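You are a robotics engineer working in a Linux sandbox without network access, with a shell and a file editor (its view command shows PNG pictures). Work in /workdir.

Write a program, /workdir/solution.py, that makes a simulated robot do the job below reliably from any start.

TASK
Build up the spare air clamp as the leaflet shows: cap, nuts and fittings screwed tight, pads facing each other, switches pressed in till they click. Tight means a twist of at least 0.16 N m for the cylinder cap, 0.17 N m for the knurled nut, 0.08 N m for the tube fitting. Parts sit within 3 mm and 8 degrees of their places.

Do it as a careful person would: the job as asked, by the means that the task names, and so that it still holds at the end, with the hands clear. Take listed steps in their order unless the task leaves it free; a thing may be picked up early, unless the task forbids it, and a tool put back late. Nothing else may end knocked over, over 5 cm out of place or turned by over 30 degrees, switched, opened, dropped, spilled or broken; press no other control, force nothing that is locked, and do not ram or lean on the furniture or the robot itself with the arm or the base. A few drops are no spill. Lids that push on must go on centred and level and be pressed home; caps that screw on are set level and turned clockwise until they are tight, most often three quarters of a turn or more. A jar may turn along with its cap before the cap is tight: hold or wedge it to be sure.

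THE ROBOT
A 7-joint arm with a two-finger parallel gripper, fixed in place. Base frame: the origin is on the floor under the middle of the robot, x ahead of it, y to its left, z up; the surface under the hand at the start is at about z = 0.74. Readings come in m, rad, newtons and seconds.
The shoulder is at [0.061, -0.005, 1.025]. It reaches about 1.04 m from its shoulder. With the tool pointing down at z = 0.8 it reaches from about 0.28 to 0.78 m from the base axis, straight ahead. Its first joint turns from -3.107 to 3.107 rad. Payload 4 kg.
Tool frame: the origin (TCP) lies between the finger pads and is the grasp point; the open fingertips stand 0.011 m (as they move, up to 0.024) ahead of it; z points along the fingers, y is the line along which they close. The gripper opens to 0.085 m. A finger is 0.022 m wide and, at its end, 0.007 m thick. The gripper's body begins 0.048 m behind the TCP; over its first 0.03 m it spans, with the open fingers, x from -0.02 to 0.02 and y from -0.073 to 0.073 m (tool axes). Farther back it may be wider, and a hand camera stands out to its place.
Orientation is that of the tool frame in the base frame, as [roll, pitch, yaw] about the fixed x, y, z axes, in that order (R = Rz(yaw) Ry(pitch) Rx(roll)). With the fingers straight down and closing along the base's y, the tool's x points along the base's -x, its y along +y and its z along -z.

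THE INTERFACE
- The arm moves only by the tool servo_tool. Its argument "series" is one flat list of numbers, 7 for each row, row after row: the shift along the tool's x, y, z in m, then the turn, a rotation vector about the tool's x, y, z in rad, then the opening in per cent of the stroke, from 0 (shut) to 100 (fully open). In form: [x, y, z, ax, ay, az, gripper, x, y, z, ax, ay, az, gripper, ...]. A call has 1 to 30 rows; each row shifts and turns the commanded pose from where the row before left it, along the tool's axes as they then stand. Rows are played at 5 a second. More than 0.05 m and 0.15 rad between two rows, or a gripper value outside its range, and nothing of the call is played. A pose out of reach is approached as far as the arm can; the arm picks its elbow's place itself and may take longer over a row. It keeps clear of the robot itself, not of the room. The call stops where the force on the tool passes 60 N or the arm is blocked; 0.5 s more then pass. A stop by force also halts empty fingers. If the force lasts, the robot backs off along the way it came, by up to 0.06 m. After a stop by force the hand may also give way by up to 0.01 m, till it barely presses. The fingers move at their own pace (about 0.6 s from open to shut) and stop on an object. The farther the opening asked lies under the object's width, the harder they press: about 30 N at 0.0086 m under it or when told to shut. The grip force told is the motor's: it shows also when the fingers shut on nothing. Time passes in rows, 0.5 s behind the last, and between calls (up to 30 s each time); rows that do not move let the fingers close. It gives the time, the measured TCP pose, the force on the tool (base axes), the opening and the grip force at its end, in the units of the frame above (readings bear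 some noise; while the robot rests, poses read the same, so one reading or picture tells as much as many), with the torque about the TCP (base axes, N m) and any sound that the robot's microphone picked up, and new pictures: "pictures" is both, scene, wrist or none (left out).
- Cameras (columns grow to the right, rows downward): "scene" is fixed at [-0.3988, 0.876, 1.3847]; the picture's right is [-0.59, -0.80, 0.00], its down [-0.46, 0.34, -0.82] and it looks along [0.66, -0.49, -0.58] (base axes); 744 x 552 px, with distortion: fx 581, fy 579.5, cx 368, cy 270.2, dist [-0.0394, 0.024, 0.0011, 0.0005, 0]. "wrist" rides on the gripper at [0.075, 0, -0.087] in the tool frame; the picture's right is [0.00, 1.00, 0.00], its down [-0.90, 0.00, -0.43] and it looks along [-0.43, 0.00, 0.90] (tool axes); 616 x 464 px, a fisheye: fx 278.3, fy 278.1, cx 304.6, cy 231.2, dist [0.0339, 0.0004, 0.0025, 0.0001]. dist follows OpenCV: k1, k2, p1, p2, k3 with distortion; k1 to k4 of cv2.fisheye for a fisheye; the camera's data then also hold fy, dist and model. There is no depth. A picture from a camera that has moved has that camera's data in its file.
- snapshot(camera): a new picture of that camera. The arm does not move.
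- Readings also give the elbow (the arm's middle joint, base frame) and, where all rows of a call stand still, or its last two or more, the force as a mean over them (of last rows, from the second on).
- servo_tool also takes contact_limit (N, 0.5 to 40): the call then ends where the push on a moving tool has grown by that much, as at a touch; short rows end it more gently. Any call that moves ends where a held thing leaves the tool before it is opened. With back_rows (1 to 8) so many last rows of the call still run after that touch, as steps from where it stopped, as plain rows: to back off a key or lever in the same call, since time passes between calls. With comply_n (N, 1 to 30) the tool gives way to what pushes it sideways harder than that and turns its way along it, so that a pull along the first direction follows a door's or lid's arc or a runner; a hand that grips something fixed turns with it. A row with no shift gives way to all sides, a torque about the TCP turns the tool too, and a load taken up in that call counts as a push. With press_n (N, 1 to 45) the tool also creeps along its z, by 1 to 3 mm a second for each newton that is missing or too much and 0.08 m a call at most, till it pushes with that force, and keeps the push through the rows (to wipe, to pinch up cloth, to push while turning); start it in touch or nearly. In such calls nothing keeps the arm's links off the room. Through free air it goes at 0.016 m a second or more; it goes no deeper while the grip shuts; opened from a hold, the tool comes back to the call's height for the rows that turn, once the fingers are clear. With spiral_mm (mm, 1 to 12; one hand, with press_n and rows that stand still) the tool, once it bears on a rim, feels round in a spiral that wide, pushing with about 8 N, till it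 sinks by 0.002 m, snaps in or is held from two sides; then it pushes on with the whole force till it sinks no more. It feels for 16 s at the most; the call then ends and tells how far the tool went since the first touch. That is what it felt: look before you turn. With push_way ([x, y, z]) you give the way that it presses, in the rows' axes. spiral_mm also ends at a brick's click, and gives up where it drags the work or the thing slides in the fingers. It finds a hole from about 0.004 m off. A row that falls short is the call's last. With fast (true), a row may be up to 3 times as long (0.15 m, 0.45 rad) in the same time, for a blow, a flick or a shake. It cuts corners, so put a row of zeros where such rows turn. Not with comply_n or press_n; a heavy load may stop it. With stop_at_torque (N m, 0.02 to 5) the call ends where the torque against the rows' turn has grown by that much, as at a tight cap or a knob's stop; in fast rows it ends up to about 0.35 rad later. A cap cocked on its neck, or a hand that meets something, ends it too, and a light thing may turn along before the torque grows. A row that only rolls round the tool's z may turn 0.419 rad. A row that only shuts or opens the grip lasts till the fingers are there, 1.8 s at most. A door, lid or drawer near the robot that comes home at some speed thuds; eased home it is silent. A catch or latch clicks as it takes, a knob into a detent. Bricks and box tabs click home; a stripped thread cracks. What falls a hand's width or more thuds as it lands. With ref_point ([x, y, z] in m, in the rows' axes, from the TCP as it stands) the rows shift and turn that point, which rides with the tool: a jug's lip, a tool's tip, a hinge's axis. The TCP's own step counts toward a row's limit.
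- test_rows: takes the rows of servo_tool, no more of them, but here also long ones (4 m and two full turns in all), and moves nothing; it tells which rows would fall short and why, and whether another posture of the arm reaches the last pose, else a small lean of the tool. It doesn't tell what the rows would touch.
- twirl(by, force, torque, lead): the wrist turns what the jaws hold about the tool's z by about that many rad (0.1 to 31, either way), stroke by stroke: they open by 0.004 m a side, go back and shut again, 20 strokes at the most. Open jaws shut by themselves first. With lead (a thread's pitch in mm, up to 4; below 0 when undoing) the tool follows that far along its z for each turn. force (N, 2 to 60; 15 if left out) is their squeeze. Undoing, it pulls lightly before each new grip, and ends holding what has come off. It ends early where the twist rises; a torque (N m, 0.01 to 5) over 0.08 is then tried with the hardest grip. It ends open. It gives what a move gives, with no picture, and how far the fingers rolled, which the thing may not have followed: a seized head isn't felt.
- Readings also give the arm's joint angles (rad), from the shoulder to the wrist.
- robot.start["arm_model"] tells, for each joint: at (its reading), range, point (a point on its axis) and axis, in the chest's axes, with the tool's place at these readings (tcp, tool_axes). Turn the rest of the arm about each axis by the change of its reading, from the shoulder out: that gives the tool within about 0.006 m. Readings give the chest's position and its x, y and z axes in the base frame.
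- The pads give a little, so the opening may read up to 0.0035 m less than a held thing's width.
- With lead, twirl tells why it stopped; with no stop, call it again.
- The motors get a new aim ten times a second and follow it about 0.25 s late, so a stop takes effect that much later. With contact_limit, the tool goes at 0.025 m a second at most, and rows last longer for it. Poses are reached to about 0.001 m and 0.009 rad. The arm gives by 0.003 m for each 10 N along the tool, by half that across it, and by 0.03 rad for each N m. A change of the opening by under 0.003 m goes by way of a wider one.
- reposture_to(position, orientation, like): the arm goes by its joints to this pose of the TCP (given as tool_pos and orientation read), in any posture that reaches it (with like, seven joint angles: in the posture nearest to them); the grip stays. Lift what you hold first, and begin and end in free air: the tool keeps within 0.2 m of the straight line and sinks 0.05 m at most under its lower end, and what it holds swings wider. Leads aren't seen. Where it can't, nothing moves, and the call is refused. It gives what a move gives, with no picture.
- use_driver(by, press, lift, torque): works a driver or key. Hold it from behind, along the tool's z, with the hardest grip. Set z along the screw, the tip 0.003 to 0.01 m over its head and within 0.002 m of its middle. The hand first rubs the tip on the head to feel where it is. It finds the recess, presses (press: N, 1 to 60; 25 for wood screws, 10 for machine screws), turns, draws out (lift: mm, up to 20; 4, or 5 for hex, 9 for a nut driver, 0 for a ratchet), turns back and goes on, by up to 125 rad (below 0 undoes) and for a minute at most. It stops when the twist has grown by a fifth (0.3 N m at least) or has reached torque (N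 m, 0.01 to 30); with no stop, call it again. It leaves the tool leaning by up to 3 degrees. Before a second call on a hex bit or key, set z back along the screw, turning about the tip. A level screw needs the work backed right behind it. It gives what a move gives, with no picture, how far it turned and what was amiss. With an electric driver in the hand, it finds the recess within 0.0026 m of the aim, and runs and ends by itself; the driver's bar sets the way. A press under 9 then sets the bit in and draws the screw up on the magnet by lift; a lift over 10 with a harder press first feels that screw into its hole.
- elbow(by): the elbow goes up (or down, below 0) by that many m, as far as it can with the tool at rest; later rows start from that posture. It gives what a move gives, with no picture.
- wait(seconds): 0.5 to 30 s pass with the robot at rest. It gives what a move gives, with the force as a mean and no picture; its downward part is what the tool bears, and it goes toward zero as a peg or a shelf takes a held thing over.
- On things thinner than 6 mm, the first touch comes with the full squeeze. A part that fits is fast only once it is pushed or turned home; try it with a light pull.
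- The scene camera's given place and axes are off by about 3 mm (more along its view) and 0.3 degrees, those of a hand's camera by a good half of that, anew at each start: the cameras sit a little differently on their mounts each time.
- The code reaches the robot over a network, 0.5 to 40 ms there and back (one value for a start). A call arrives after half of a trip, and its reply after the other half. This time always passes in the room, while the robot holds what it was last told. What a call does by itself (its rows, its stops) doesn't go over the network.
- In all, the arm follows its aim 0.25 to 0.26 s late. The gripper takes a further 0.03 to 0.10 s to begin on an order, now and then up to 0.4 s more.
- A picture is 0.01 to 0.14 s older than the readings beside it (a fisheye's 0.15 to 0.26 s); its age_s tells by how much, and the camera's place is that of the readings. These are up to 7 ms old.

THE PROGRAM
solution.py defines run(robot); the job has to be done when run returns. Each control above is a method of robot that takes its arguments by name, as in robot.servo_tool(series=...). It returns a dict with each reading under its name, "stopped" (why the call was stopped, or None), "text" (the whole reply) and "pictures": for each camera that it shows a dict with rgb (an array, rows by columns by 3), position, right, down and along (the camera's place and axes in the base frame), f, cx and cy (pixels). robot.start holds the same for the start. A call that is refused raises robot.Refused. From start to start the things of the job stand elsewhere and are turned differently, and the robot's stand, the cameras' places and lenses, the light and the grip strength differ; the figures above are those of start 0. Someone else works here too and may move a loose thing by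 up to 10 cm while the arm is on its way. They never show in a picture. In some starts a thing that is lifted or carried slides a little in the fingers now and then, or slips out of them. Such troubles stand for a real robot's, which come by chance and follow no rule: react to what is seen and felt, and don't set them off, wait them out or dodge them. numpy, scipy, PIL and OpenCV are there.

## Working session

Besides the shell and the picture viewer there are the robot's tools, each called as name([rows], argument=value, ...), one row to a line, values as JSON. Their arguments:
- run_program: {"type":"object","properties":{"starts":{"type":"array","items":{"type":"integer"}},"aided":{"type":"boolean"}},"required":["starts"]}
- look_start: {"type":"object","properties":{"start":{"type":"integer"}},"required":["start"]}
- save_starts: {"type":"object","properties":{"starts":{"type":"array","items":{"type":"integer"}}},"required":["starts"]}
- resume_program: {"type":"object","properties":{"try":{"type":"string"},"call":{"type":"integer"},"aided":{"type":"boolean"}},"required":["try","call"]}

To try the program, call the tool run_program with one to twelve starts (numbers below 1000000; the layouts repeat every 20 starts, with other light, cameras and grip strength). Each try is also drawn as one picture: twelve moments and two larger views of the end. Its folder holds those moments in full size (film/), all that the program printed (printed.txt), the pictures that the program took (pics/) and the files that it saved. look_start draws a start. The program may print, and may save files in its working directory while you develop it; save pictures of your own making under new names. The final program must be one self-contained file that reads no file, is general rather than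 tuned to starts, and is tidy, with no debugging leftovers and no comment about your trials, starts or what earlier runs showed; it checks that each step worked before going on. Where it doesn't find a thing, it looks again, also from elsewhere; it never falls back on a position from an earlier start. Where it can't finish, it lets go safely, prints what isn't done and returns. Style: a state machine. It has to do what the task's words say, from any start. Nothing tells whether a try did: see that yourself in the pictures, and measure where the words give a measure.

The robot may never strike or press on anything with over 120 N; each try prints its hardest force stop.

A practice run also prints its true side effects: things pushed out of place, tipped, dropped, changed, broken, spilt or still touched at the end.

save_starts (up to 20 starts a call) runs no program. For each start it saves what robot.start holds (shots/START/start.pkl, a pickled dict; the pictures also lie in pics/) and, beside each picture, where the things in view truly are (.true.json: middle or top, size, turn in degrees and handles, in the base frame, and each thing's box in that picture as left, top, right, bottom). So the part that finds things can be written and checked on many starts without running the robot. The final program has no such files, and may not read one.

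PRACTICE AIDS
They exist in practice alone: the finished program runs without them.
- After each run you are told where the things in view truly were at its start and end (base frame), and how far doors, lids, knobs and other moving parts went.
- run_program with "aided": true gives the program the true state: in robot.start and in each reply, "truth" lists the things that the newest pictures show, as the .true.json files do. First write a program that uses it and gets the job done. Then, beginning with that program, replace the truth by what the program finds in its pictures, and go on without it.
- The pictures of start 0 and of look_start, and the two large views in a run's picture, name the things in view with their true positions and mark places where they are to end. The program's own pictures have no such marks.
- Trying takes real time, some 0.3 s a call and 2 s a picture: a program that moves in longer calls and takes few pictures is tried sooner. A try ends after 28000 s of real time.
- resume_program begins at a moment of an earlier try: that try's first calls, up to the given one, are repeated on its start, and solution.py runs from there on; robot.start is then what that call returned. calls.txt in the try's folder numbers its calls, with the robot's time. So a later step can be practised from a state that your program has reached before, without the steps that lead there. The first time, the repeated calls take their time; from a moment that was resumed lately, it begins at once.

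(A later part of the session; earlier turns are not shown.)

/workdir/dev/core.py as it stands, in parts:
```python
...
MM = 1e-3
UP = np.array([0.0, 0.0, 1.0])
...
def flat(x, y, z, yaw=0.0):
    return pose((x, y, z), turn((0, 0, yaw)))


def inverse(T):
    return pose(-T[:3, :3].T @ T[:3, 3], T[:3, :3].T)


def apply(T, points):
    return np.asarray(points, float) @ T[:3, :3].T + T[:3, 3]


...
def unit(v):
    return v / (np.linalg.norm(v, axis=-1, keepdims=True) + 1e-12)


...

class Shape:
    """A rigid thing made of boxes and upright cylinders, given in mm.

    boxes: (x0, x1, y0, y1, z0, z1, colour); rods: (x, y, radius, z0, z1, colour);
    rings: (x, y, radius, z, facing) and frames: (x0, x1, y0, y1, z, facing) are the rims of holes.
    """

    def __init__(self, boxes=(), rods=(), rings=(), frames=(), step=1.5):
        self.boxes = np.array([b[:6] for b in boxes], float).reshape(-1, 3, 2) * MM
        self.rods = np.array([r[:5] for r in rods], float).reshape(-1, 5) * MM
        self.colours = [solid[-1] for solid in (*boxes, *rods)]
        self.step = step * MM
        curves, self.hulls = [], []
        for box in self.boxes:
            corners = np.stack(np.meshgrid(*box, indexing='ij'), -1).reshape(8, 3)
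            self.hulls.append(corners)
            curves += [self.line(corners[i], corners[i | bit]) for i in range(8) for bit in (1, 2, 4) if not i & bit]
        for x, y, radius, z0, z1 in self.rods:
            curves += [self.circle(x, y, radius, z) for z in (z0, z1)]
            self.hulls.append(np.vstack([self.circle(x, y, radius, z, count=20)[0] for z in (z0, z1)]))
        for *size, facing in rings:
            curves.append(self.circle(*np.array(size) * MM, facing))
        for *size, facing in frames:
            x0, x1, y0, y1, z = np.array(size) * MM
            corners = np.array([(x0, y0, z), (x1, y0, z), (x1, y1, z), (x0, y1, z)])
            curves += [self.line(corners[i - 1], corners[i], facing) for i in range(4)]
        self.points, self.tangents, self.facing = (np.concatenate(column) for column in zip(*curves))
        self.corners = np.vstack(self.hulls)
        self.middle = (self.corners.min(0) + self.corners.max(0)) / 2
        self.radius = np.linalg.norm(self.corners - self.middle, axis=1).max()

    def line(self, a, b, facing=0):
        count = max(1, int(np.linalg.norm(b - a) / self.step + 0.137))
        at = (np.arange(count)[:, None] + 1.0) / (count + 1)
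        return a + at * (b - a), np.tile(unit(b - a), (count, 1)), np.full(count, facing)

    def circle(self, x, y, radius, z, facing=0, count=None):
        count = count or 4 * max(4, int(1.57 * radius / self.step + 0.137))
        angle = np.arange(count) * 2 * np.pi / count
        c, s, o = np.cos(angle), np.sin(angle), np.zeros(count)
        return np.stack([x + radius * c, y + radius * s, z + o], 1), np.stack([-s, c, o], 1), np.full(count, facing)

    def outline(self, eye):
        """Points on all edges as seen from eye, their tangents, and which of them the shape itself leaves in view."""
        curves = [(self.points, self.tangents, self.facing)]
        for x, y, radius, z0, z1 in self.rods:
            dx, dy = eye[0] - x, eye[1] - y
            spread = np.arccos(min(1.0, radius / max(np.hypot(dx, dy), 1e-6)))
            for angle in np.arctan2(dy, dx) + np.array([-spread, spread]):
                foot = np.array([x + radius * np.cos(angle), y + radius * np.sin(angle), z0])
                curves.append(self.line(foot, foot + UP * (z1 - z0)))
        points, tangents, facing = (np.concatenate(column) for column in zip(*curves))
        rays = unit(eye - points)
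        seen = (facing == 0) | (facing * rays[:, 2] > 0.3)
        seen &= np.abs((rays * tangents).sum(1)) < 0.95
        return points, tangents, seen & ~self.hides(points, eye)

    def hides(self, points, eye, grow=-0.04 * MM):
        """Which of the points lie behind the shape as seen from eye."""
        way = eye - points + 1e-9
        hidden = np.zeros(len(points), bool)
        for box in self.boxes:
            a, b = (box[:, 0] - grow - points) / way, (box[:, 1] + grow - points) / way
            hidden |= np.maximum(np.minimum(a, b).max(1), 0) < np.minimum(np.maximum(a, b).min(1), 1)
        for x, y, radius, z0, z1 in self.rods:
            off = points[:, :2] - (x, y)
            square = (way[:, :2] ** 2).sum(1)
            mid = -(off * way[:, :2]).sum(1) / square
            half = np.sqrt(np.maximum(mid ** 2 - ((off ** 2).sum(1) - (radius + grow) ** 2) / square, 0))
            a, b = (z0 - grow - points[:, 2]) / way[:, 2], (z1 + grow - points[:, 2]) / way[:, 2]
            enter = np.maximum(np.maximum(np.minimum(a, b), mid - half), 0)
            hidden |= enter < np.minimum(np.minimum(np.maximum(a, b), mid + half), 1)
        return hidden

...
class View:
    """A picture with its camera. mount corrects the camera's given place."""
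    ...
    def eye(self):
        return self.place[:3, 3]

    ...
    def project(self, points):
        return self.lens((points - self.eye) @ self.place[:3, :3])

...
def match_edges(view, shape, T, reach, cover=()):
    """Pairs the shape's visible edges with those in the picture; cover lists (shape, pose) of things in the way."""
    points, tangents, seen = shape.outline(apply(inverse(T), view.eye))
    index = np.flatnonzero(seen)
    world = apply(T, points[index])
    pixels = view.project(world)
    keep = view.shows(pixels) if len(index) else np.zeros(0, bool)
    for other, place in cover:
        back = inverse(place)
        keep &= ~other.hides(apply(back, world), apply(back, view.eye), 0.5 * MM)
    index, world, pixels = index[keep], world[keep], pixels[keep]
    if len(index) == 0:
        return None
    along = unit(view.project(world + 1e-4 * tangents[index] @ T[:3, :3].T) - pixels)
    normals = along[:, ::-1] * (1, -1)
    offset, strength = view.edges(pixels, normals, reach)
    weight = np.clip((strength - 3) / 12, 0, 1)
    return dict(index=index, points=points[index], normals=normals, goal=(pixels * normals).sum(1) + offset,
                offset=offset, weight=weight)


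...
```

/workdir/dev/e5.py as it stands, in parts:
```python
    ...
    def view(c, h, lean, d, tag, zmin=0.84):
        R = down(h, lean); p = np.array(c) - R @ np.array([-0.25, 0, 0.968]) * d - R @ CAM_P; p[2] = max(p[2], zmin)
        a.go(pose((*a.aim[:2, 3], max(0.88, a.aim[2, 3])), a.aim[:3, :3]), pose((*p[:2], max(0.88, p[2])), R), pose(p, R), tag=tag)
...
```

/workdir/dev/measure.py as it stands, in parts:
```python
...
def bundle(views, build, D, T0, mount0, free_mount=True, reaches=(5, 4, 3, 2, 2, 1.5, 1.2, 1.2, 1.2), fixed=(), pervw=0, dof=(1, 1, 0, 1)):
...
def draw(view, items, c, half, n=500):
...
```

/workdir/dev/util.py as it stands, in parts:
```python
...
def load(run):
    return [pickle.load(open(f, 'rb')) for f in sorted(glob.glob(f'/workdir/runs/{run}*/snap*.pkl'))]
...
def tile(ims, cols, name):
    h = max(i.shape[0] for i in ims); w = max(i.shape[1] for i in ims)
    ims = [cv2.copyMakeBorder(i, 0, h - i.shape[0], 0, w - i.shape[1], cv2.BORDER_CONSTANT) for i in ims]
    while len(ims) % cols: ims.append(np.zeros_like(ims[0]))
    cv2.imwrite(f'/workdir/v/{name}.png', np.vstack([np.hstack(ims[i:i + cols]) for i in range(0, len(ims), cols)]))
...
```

View /workdir/v/a.png

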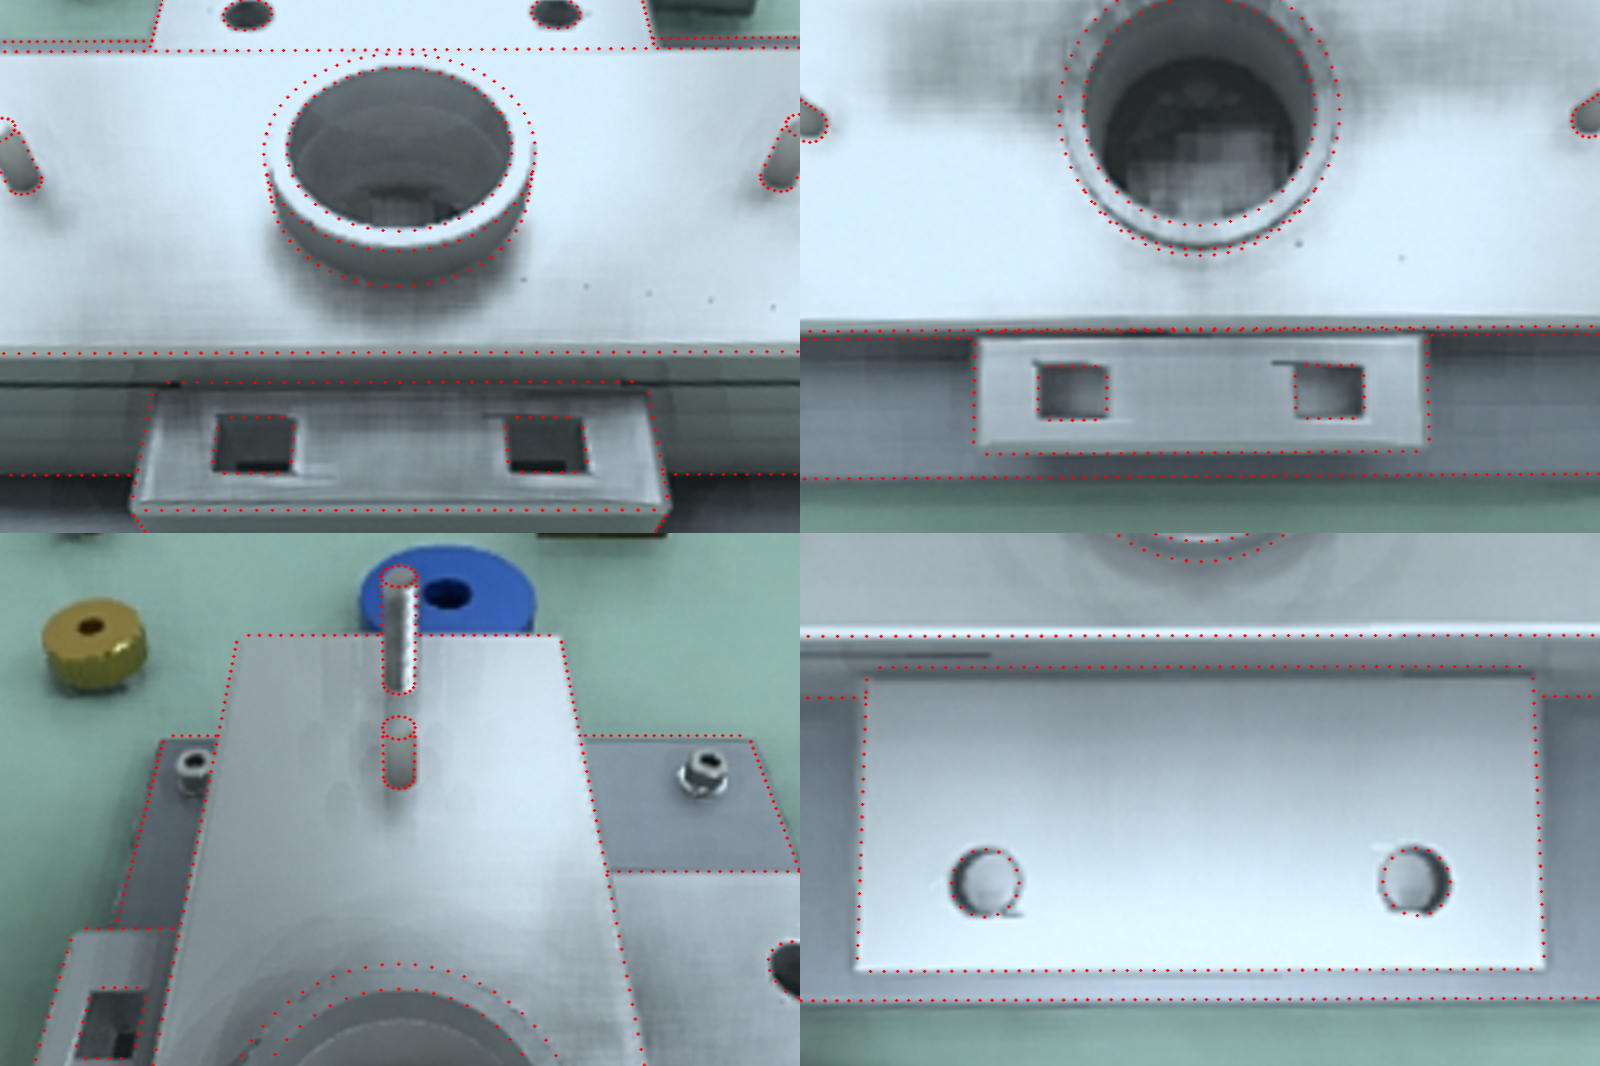

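```bash
cd /workdir/dev; python3 - <<'EOF'
s = open('core.py').read()
a = s.index('class Shape:'); b = s.index('    def hides(')
s = s[:a] + '''class Shape:
    """A rigid thing made of boxes and upright rods, given in mm.

    boxes: (x0, x1, y0, y1, z0, z1, edge radius, colour); rods: (x, y, radius, z0, z1, colour);
    rings (x, y, radius, z, facing) and frames (x0, x1, y0, y1, z, facing) are the rims of holes.
    """

    def __init__(self, boxes=(), rods=(), rings=(), frames=(), step=1.5):
        self.boxes = np.array([b[:6] for b in boxes], float).reshape(-1, 3, 2) * MM
        self.rods = np.array([r[:5] for r in rods], float).reshape(-1, 5) * MM
        self.colours = [solid[-1] for solid in (*boxes, *rods)]
        self.step = step * MM
        curves, self.hulls = [], []
        for box, (*_, bevel, _) in zip(self.boxes, boxes):
            corners = np.stack(np.meshgrid(*box, indexing='ij'), -1).reshape(8, 3)
            self.hulls.append(corners)
            for a, b in [(corners[i], corners[i | bit]) for i in range(8) for bit in (1, 2, 4) if not i & bit]:
                curves.append(self.line(a, b, outward=np.sign(a - box.mean(1)) * (a == b), bevel=bevel * MM))
        for x, y, radius, z0, z1 in self.rods:
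            curves += [self.circle(x, y, radius, z) for z in (z0, z1)]
            self.hulls.append(np.vstack([self.circle(x, y, radius, z, count=20)[:, :3] for z in (z0, z1)]))
        for *size, facing in rings:
            curves.append(self.circle(*np.array(size) * MM, facing))
        for *size, facing in frames:
            x0, x1, y0, y1, z = np.array(size) * MM
            corners = np.array([(x0, y0, z), (x1, y0, z), (x1, y1, z), (x0, y1, z)])
            curves += [self.line(corners[i - 1], corners[i], facing) for i in range(4)]
        self.curves = np.vstack(curves)
        self.corners = np.vstack(self.hulls)
        self.middle = (self.corners.min(0) + self.corners.max(0)) / 2
        self.radius = np.linalg.norm(self.corners - self.middle, axis=1).max()

    def line(self, a, b, facing=0, outward=(0, 0, 0), bevel=0.0):
        """Rows of point, tangent, outward way, edge radius and facing along a straight edge."""
        count = max(1, int(np.linalg.norm(b - a) / self.step + 0.137))
        at = (np.arange(count)[:, None] + 1.0) / (count + 1)
        return np.hstack([a + at * (b - a), np.tile([*unit(b - a), *outward, bevel, facing], (count, 1))])

    def circle(self, x, y, radius, z, facing=0, count=None):
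        count = count or 4 * max(4, int(1.57 * radius / self.step + 0.137))
        angle = np.arange(count) * 2 * np.pi / count
        c, s, o = np.cos(angle), np.sin(angle), np.zeros(count)
        return np.stack([x + radius * c, y + radius * s, z + o, -s, c, o, o, o, o, o, facing + o], 1)

    def outline(self, eye):
        """Points on the edges as seen from eye, their tangents, and how far each can be relied on (0 if hidden)."""
        curves = [self.curves]
        for x, y, radius, z0, z1 in self.rods:
            dx, dy = eye[0] - x, eye[1] - y
            spread = np.arccos(min(1.0, radius / max(np.hypot(dx, dy), 1e-6)))
            for angle in np.arctan2(dy, dx) + np.array([-spread, spread]):
                foot = np.array([x + radius * np.cos(angle), y + radius * np.sin(angle), z0])
                curves.append(self.line(foot, foot + UP * (z1 - z0)))
        points, tangents, outward, bevel, facing = np.hsplit(np.vstack(curves), (3, 6, 9, 10))
        rays = unit(eye - points)
        seen = (facing[:, 0] == 0) | (facing[:, 0] * rays[:, 2] > 0.3)
        seen &= (np.abs((rays * tangents).sum(1)) < 0.95) & ~self.hides(points, eye)
        crease = ((outward * rays) > 0).sum(1, keepdims=True) == 2
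        across = unit(np.cross(tangents, rays))
        bulge = np.where(crease, unit(outward), across * np.sign((across * outward).sum(1, keepdims=True)))
        trust = np.where(crease, 1 / (1 + (bevel / (0.6 * MM)) ** 2), 1)[:, 0] * np.where(facing[:, 0], 2, 1)
        return points + bevel * (bulge - outward), tangents, seen * trust

''' + s[b:]
s = s.replace('''    points, tangents, seen = shape.outline(apply(inverse(T), view.eye))
    index = np.flatnonzero(seen)''', '''    points, tangents, trust = shape.outline(apply(inverse(T), view.eye))
    index = np.flatnonzero(trust)''').replace("weight = np.clip((strength - 3) / 12, 0, 1)", "weight = np.clip((strength - 3) / 12, 0, 1) * trust[index]")
open('core.py', 'w').write(s)
s = open('measure.py').read()
s = s.replace("P[seen]", "P[seen > 0]")
open('measure.py', 'w').write(s)
EOF
cat > m2.py <<'EOF'
from measure import *
import pickle
def fixture(d):
    return Shape(boxes=[(d['px0'], d['px1'], -d['py'], d['py'], 0, 8, d['b0'], 'grey'), (-d['bx'], d['bx'], -d['by'], d['by'], 8, 48, d['b1'], 'grey'),
                        (d['fx'], -d['bx'], -d['fy'], d['fy'], 8, 30, d['b2'], 'grey'), (d['bx'], d['rx'], -d['ry'], d['ry'], 8, 40, d['b3'], 'grey')],
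                 rods=[(0, 0, d['bossr'], 48, 56, 'grey')] + [(0, s * d['sy'], d['sr'], 48, 70, 'grey') for s in (-1, 1)] + [(0, s * d['dy'], d['dr'], 48, 58, 'grey') for s in (-1, 1)],
                 rings=[(0, 0, d['bore'], 56, 1)] + [(d['portx'], s * d['porty'], d['portr'], 30, 1) for s in (-1, 1)],
                 frames=[(d['kx'] - d['kdx'], d['kx'] + d['kdx'], s * d['ky'] - d['kdy'], s * d['ky'] + d['kdy'], 40, 1) for s in (-1, 1)], step=2)
D = dict(px0=-81, px1=54.5, py=104.1, bx=30, by=91.2, fx=-75.5, fy=51, rx=48, ry=34, bossr=19.1, sy=78, sr=2.8, dy=56, dr=2.4, bore=16, portx=-62.3, porty=32, portr=5, kx=39, kdx=3.9, ky=19, kdy=5, b0=1,b1=1,b2=1,b3=1)
if __name__=='__main__':
  for run in ('006','004'):
    V = [View(s) for s in load(run)[:12]]
    d, T, M = bundle(V, fixture, D, flat(0.5298, 0.2876, 0.74, 0), np.eye(4))
    pickle.dump((d, T, M), open(f'fix{run}.pkl', 'wb'))
    bundle(V, fixture, d, T, M, pervw=0.5, reaches=(1.5, 1.5, 1.2, 1.2, 1.2))
EOF
python3 m2.py | grep -v '^ *\[ *\[\? *-\?[0-9]'
```

```text
median |res| 0.303 inl 0.7 pos [529.77 287.59 740.  ] yaw 0.13 mount [0.11 0.22 1.48] [-4.28  0.95  1.55]
{'px0': -80.24, 'px1': 53.94, 'py': 103.01, 'bx': 29.65, 'by': 91.27, 'fx': -75.21, 'fy': 50.69, 'rx': 47.77, 'ry': 33.81, 'bossr': 19.15, 'sy': 77.9, 'sr': 2.85, 'dy': 55.93, 'dr': 2.39, 'bore': 15.85, 'portx': -62.17, 'porty': 31.93, 'portr': 5.0, 'kx': 38.73, 'kdx': 3.92, 'ky': 19.04, 'kdy': 4.99, 'b0': -1.3, 'b1': 1.0, 'b2': 0.71, 'b3': 1.08}
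median |res| 0.253 inl 0.72 pos [529.76 287.6  740.  ] yaw 0.15 mount [ 0.12 -0.08 -0.08] [-0.73 -0.6  -0.54]
{'px0': -80.31, 'px1': 53.99, 'py': 102.98, 'bx': 29.65, 'by': 91.14, 'fx': -75.05, 'fy': 50.52, 'rx': 47.77, 'ry': 33.84, 'bossr': 19.18, 'sy': 77.93, 'sr': 2.89, 'dy': 55.95, 'dr': 2.38, 'bore': 15.85, 'portx': -62.24, 'porty': 32.0, 'portr': 4.97, 'kx': 38.74, 'kdx': 3.88, 'ky': 19.06, 'kdy': 4.94, 'b0': -1.36, 'b1': 0.83, 'b2': 0.01, 'b3': 1.06}
median |res| 0.427 inl 0.55 pos [529.57 288.32 740.  ] yaw 0.12 mount [ 0.77 -0.26 -0.36] [-5.23 -1.73  0.68]
{'px0': -80.81, 'px1': 54.39, 'py': 103.83, 'bx': 30.25, 'by': 92.18, 'fx': -75.49, 'fy': 50.89, 'rx': 48.62, 'ry': 33.82, 'bossr': 18.75, 'sy': 78.31, 'sr': 2.86, 'dy': 56.32, 'dr': 2.31, 'bore': 15.99, 'portx': -62.73, 'porty': 32.19, 'portr': 5.09, 'kx': 38.98, 'kdx': 3.95, 'ky': 19.19, 'kdy': 5.23, 'b0': -1.5, 'b1': 2.0, 'b2': -0.73, 'b3': 2.5}
median |res| 0.309 inl 0.66 pos [529.65 288.15 740.  ] yaw 0.16 mount [-0.28  0.1   0.54] [1.01 0.8  0.12]
{'px0': -80.82, 'px1': 54.48, 'py': 104.14, 'bx': 30.08, 'by': 92.09, 'fx': -75.56, 'fy': 51.0, 'rx': 48.39, 'ry': 33.79, 'bossr': 18.61, 'sy': 78.13, 'sr': 2.91, 'dy': 56.22, 'dr': 2.29, 'bore': 15.98, 'portx': -62.54, 'porty': 32.16, 'portr': 5.05, 'kx': 38.89, 'kdx': 3.96, 'ky': 19.07, 'kdy': 5.08, 'b0': -0.64, 'b1': 1.92, 'b2': -0.25, 'b3': 2.37}
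```

```bash
cd /workdir/dev; cat > m3.py <<'EOF'
from m2 import *
d,T,M=pickle.load(open('fix006.pkl','rb'))
d.update(b0=0.5)
sh=fixture(d)
S=load('006')
ims=[]
for i in (0,3,4,5):
    v=View(S[i],M); m=match_edges(v,sh,T,2)
    px=v.project(apply(T,m['points']))
    x0,y0=np.maximum(px.min(0).astype(int)-12,0); x1,y1=px.max(0).astype(int)+12
    k=2.6
    im=cv2.resize(S[i]['rgb'][y0:y1,x0:x1,::-1],None,fx=k,fy=k,interpolation=cv2.INTER_CUBIC)
    for p,n,o,w in zip(px,m['normals'],m['offset'],m['weight']):
        if w<0.3: continue
        a=(p-(x0,y0)+.5)*k-.5; b=a+n*o*15
        cv2.line(im,tuple((a*8).astype(int)),tuple((b*8).astype(int)),(0,0,255),1,cv2.LINE_AA,3)
    ims.append(im)
tile(ims,2,'a')
EOF
python3 m3.py
```

```text
(no output)
```

View /workdir/v/a.png

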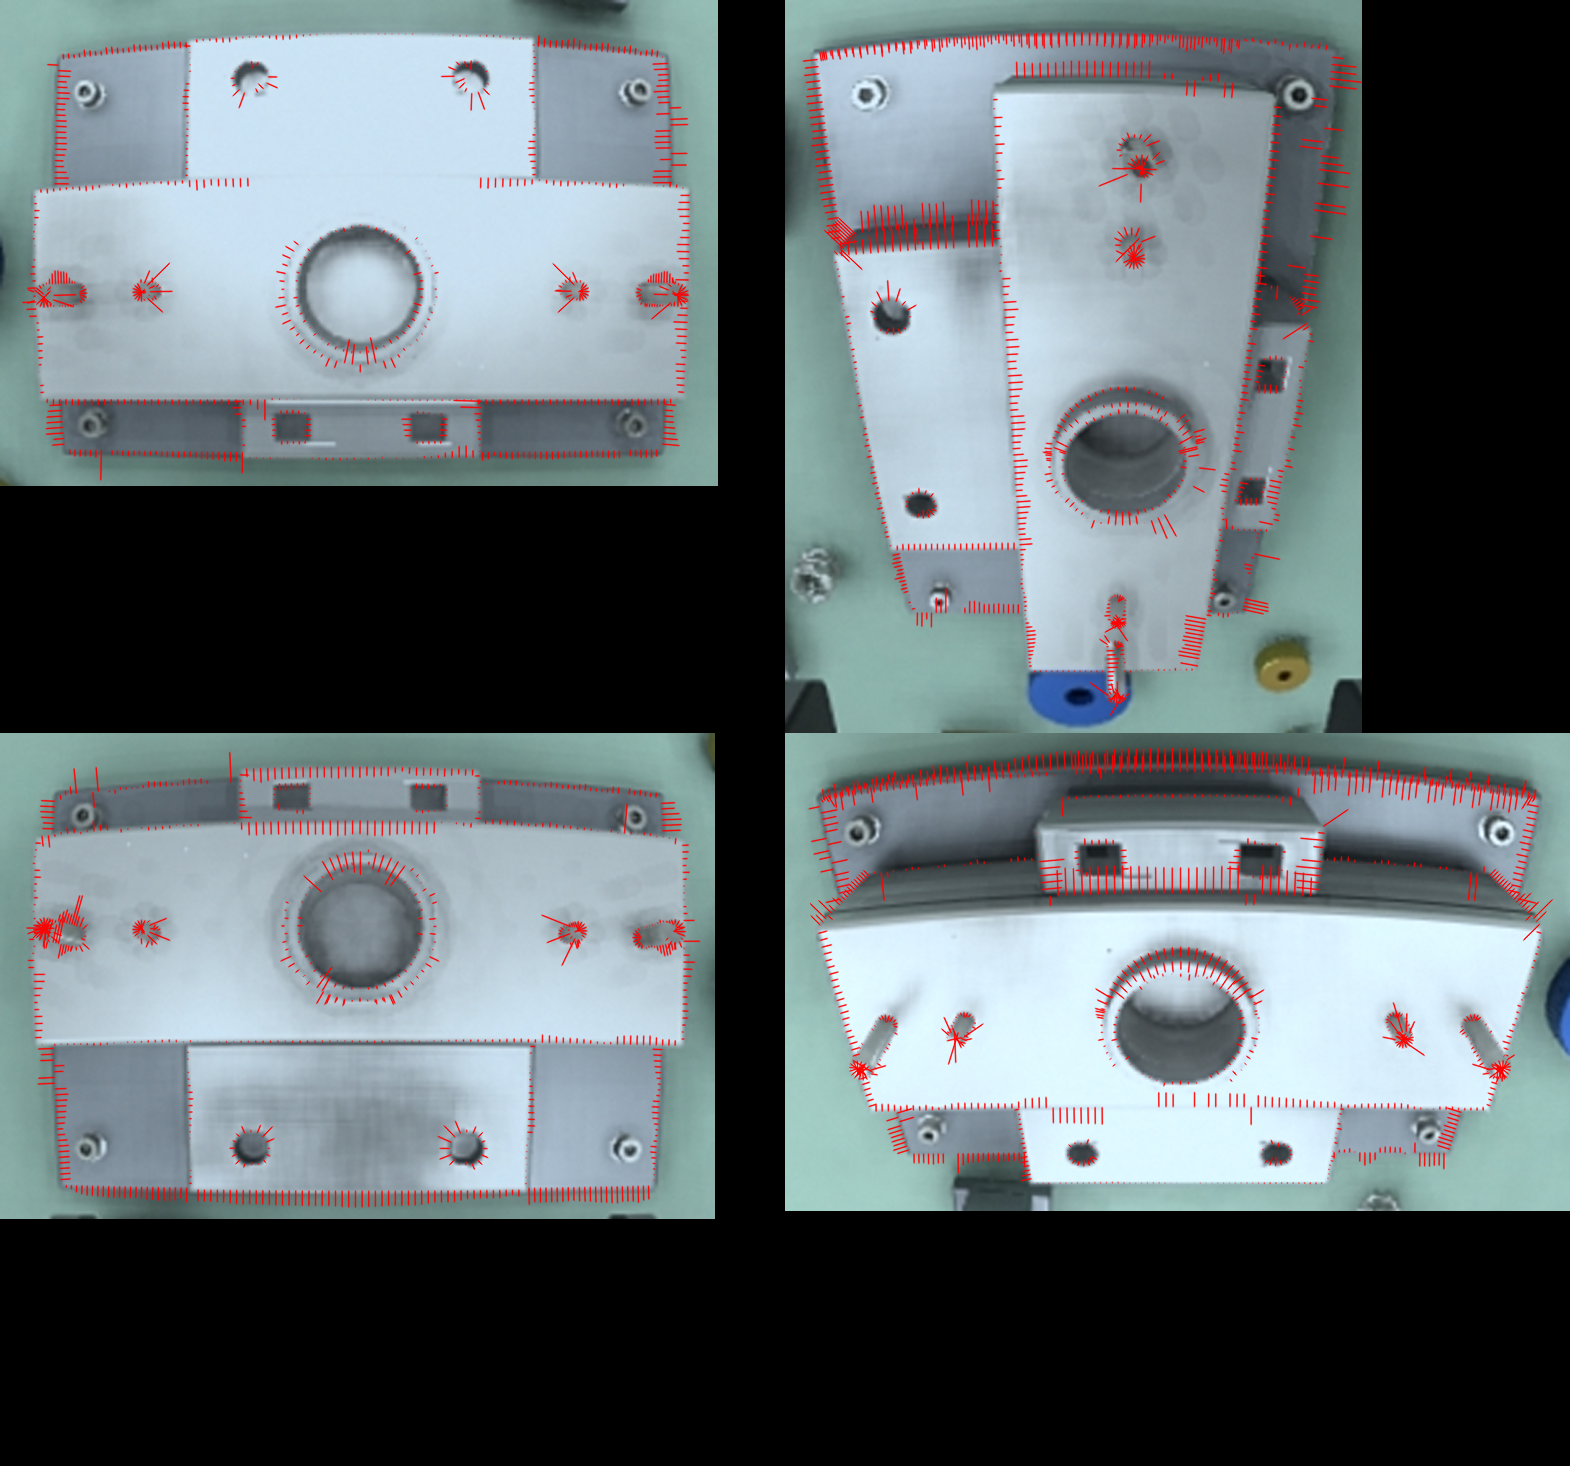

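```bash
cd /workdir/dev; cat > m4.py <<'EOF'
from measure import *
import pickle
_,_,M=pickle.load(open('fix006.pkl','rb'))
S=load('004'); S6=load('006')
def jaw(d):
    return Shape(boxes=[(-28,28,-20,20,0,d['h'],0.5,'grey'),(d['x0'],d['x3'],-d['w'],d['w'],d['h'],d['z0'],0.4,'grey'),(d['x2'],d['x3'],-d['w'],d['w'],d['z0'],54,0.4,'grey')]
      +[(d['x0'],d['x2'],*sorted((s*d['w'],s*d['wi'])),d['z0'],54,0.3,'grey') for s in (1,-1)]+[(d['x0'],d['x1'],*sorted((s*d['wi'],s*d['wl'])),d['z0'],54,0.3,'grey') for s in (1,-1)],
      rings=[(d['hx'],0,d['hr'],d['h'],1),(d['dx'],0,d['dr'],d['h'],1)],step=1)
def pad(d):
    return Shape(boxes=[(d['x2'],6,-20,20,0,38,0.3,'brass'),(d['x1'],d['x2'],-d['n'],d['n'],0,d['h'],0.1,'brass'),(d['x0'],d['x1'],-d['w'],d['w'],0,d['h'],0.2,'brass')],step=1)
def piston(d): return Shape(rods=[(0,0,d['r'],0,d['h'],'brass'),(0,0,d['rr'],d['h'],d['t'],'grey')],step=1)
def disc(d): return Shape(rods=[(0,0,d['r'],0,d['h'],'brass')],rings=[(0,0,d['hr'],d['h'],1)],step=1)
def fitting(d): return Shape(rods=[(0,0,4.5,0,d['z0'],'brass'),(0,0,d['r'],d['z0'],d['z1'],'grey'),(0,0,d['br'],d['z1'],30,'blue')],rings=[(0,0,d['hr'],30,1)],step=1)
def switch(d): return Shape(boxes=[(-d['a'],d['a'],-d['b'],d['b'],10,d['h'],0.2,'black'),(-d['c'],d['c'],-d['e'],d['e'],d['h'],36,0,'red')],step=1)
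ims=[]
import io,contextlib
for name,vs,f,D,c,yaw,half in (
 ('jaw',S[16:20]+S6[12:15],jaw,dict(h=7,x0=-28,x1=-25,x2=-20,x3=-16,w=13,wi=8.7,wl=4.7,z0=16,hx=16,hr=3.3,dx=-6,dr=2.8),[0.552,0.461,0.767],-115,0.04),
 ('pad',S[20:24],pad,dict(x0=-6,x1=-2.5,x2=1,n=4,w=8,h=32),[0.468, 0.084, 0.759],88,0.03),
 ('piston',S[12:14],piston,dict(r=15.5,h=12,rr=6,t=49),[0.499, 0.544, 0.765],0,0.032),
 ('cap',S[24:26],disc,dict(r=23,h=14,hr=6.6),[0.518, 0.138, 0.747],0,0.03),
 ('nut',S[26:28],disc,dict(r=12,h=14,hr=3.3),[0.523, 0.011, 0.747],0,0.018),
 ('fitting',S[28:30],fitting,dict(r=8.5,z0=7,z1=24,br=7,hr=3),[0.627, 0.085, 0.755],0,0.02),
 ('switch',S[30:34],switch,dict(a=4.5,b=3.5,h=35,c=3,e=2.5),[0.37, 0.197, 0.759],-90,0.025)):
    V=[View(s) for s in vs]; print(name)
    o=io.StringIO()
    with contextlib.redirect_stdout(o): d,T,_=bundle(V,f,D,flat(c[0],c[1],0.74,np.radians(yaw)),M,free_mount=False,pervw=0.15,dof=(1,1,0,name in('jaw','pad','switch')),reaches=(4,3,3,2,2,1.5,1.5,1.2,1.2))
    print('\n'.join(o.getvalue().split('\n')[:2]))
    for v in V[:3 if name in('jaw','pad') else 1]: ims.append(draw(v,[(f(d),T)],c,half,400))
ims.append(draw(View(S[14],M),[(disc(dict(r=9,h=15,hr=7)),flat(0.413,0.204,0.74))],[0.413,0.204,0.747],0.018,400))
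tile(ims,4,'a')
EOF
python3 m4.py
```

```text
jaw
median |res| 0.26 inl 0.73 pos [551.35 461.29 740.  ] yaw -115.31 mount [0. 0. 0.] [0. 0. 0.]
{'h': 7.93, 'x0': -28.39, 'x1': -25.67, 'x2': -21.22, 'x3': -17.33, 'w': 12.85, 'wi': 8.85, 'wl': 4.56, 'z0': 7.92, 'hx': 15.71, 'hr': 3.53, 'dx': -6.22, 'dr': 2.97}
pad
median |res| 0.326 inl 0.66 pos [467.41  84.95 740.  ] yaw 87.98 mount [0. 0. 0.] [0. 0. 0.]
{'x0': -6.14, 'x1': -2.35, 'x2': 1.0, 'n': 4.06, 'w': 7.75, 'h': 29.77}
piston
median |res| 0.194 inl 0.76 pos [500.95 544.7  740.  ] yaw 0.0 mount [0. 0. 0.] [0. 0. 0.]
{'r': 15.94, 'h': 10.63, 'rr': 6.02, 't': 45.78}
cap
median |res| 0.175 inl 0.84 pos [517.8 138.2 740. ] yaw 0.0 mount [0. 0. 0.] [0. 0. 0.]
{'r': 23.04, 'h': 12.87, 'hr': 6.53}
nut
median |res| 0.179 inl 0.69 pos [522.36  11.73 740.  ] yaw 0.0 mount [0. 0. 0.] [0. 0. 0.]
{'r': 11.46, 'h': 13.74, 'hr': 3.17}
fitting
median |res| 0.367 inl 0.63 pos [627.2   85.84 740.  ] yaw 0.0 mount [0. 0. 0.] [0. 0. 0.]
{'r': 8.18, 'z0': 6.53, 'z1': 24.28, 'br': 7.24, 'hr': 3.06}
switch
median |res| 0.229 inl 0.71 pos [369.45 197.75 740.  ] yaw -90.36 mount [0. 0. 0.] [0. 0. 0.]
{'a': 4.45, 'b': 3.39, 'h': 35.19, 'c': 3.22, 'e': 2.16}
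```

View /workdir/v/a.png

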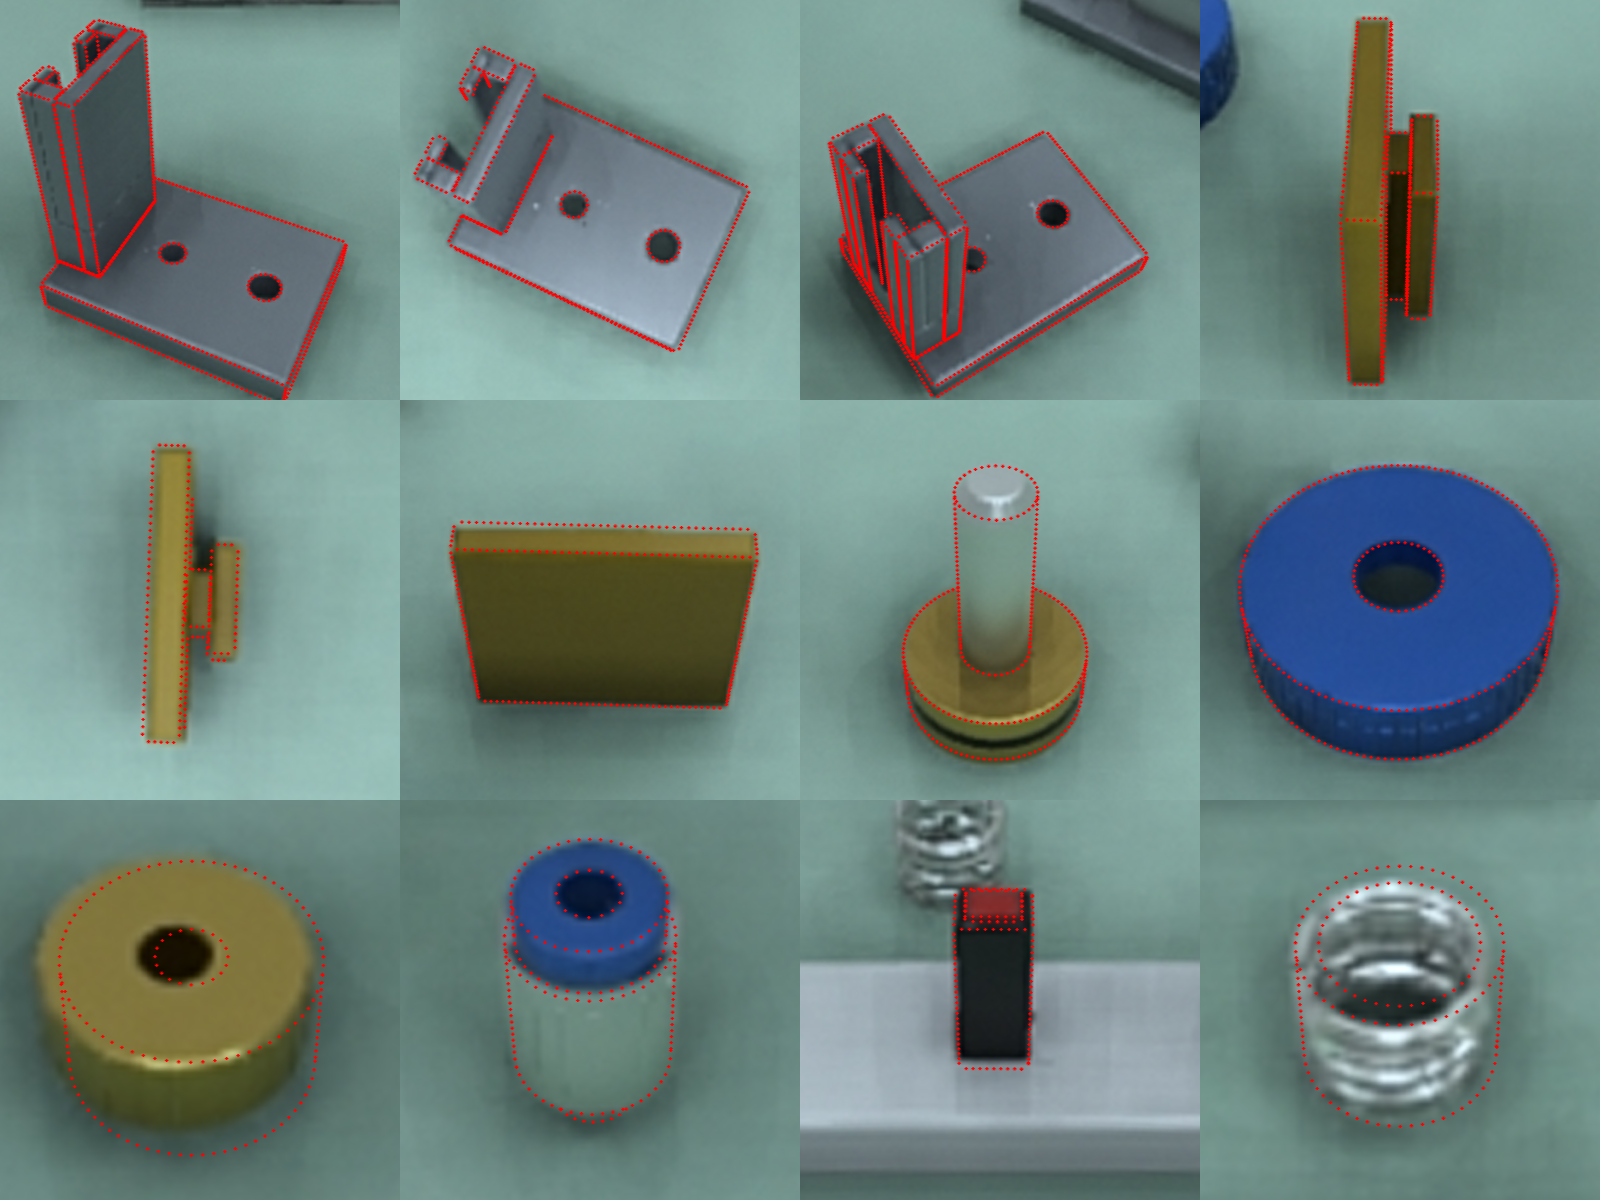

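```bash
cd /workdir; ls; ls dev runs
```

```text
dev
pics
runs
shots
solution.py
start0
v
dev:
arm0.py
base.py
core.py
e1.py
e2.py
e3.py
e4.py
e5.py
fix004.pkl
fix006.pkl
fix19.pkl
m2.py
m3.py
m4.py
measure.py
util.py

runs:
002_start9
003_start19
004_start19
005_start0
005_start19
005_start4
005_start5
006_start19
007_start19
```

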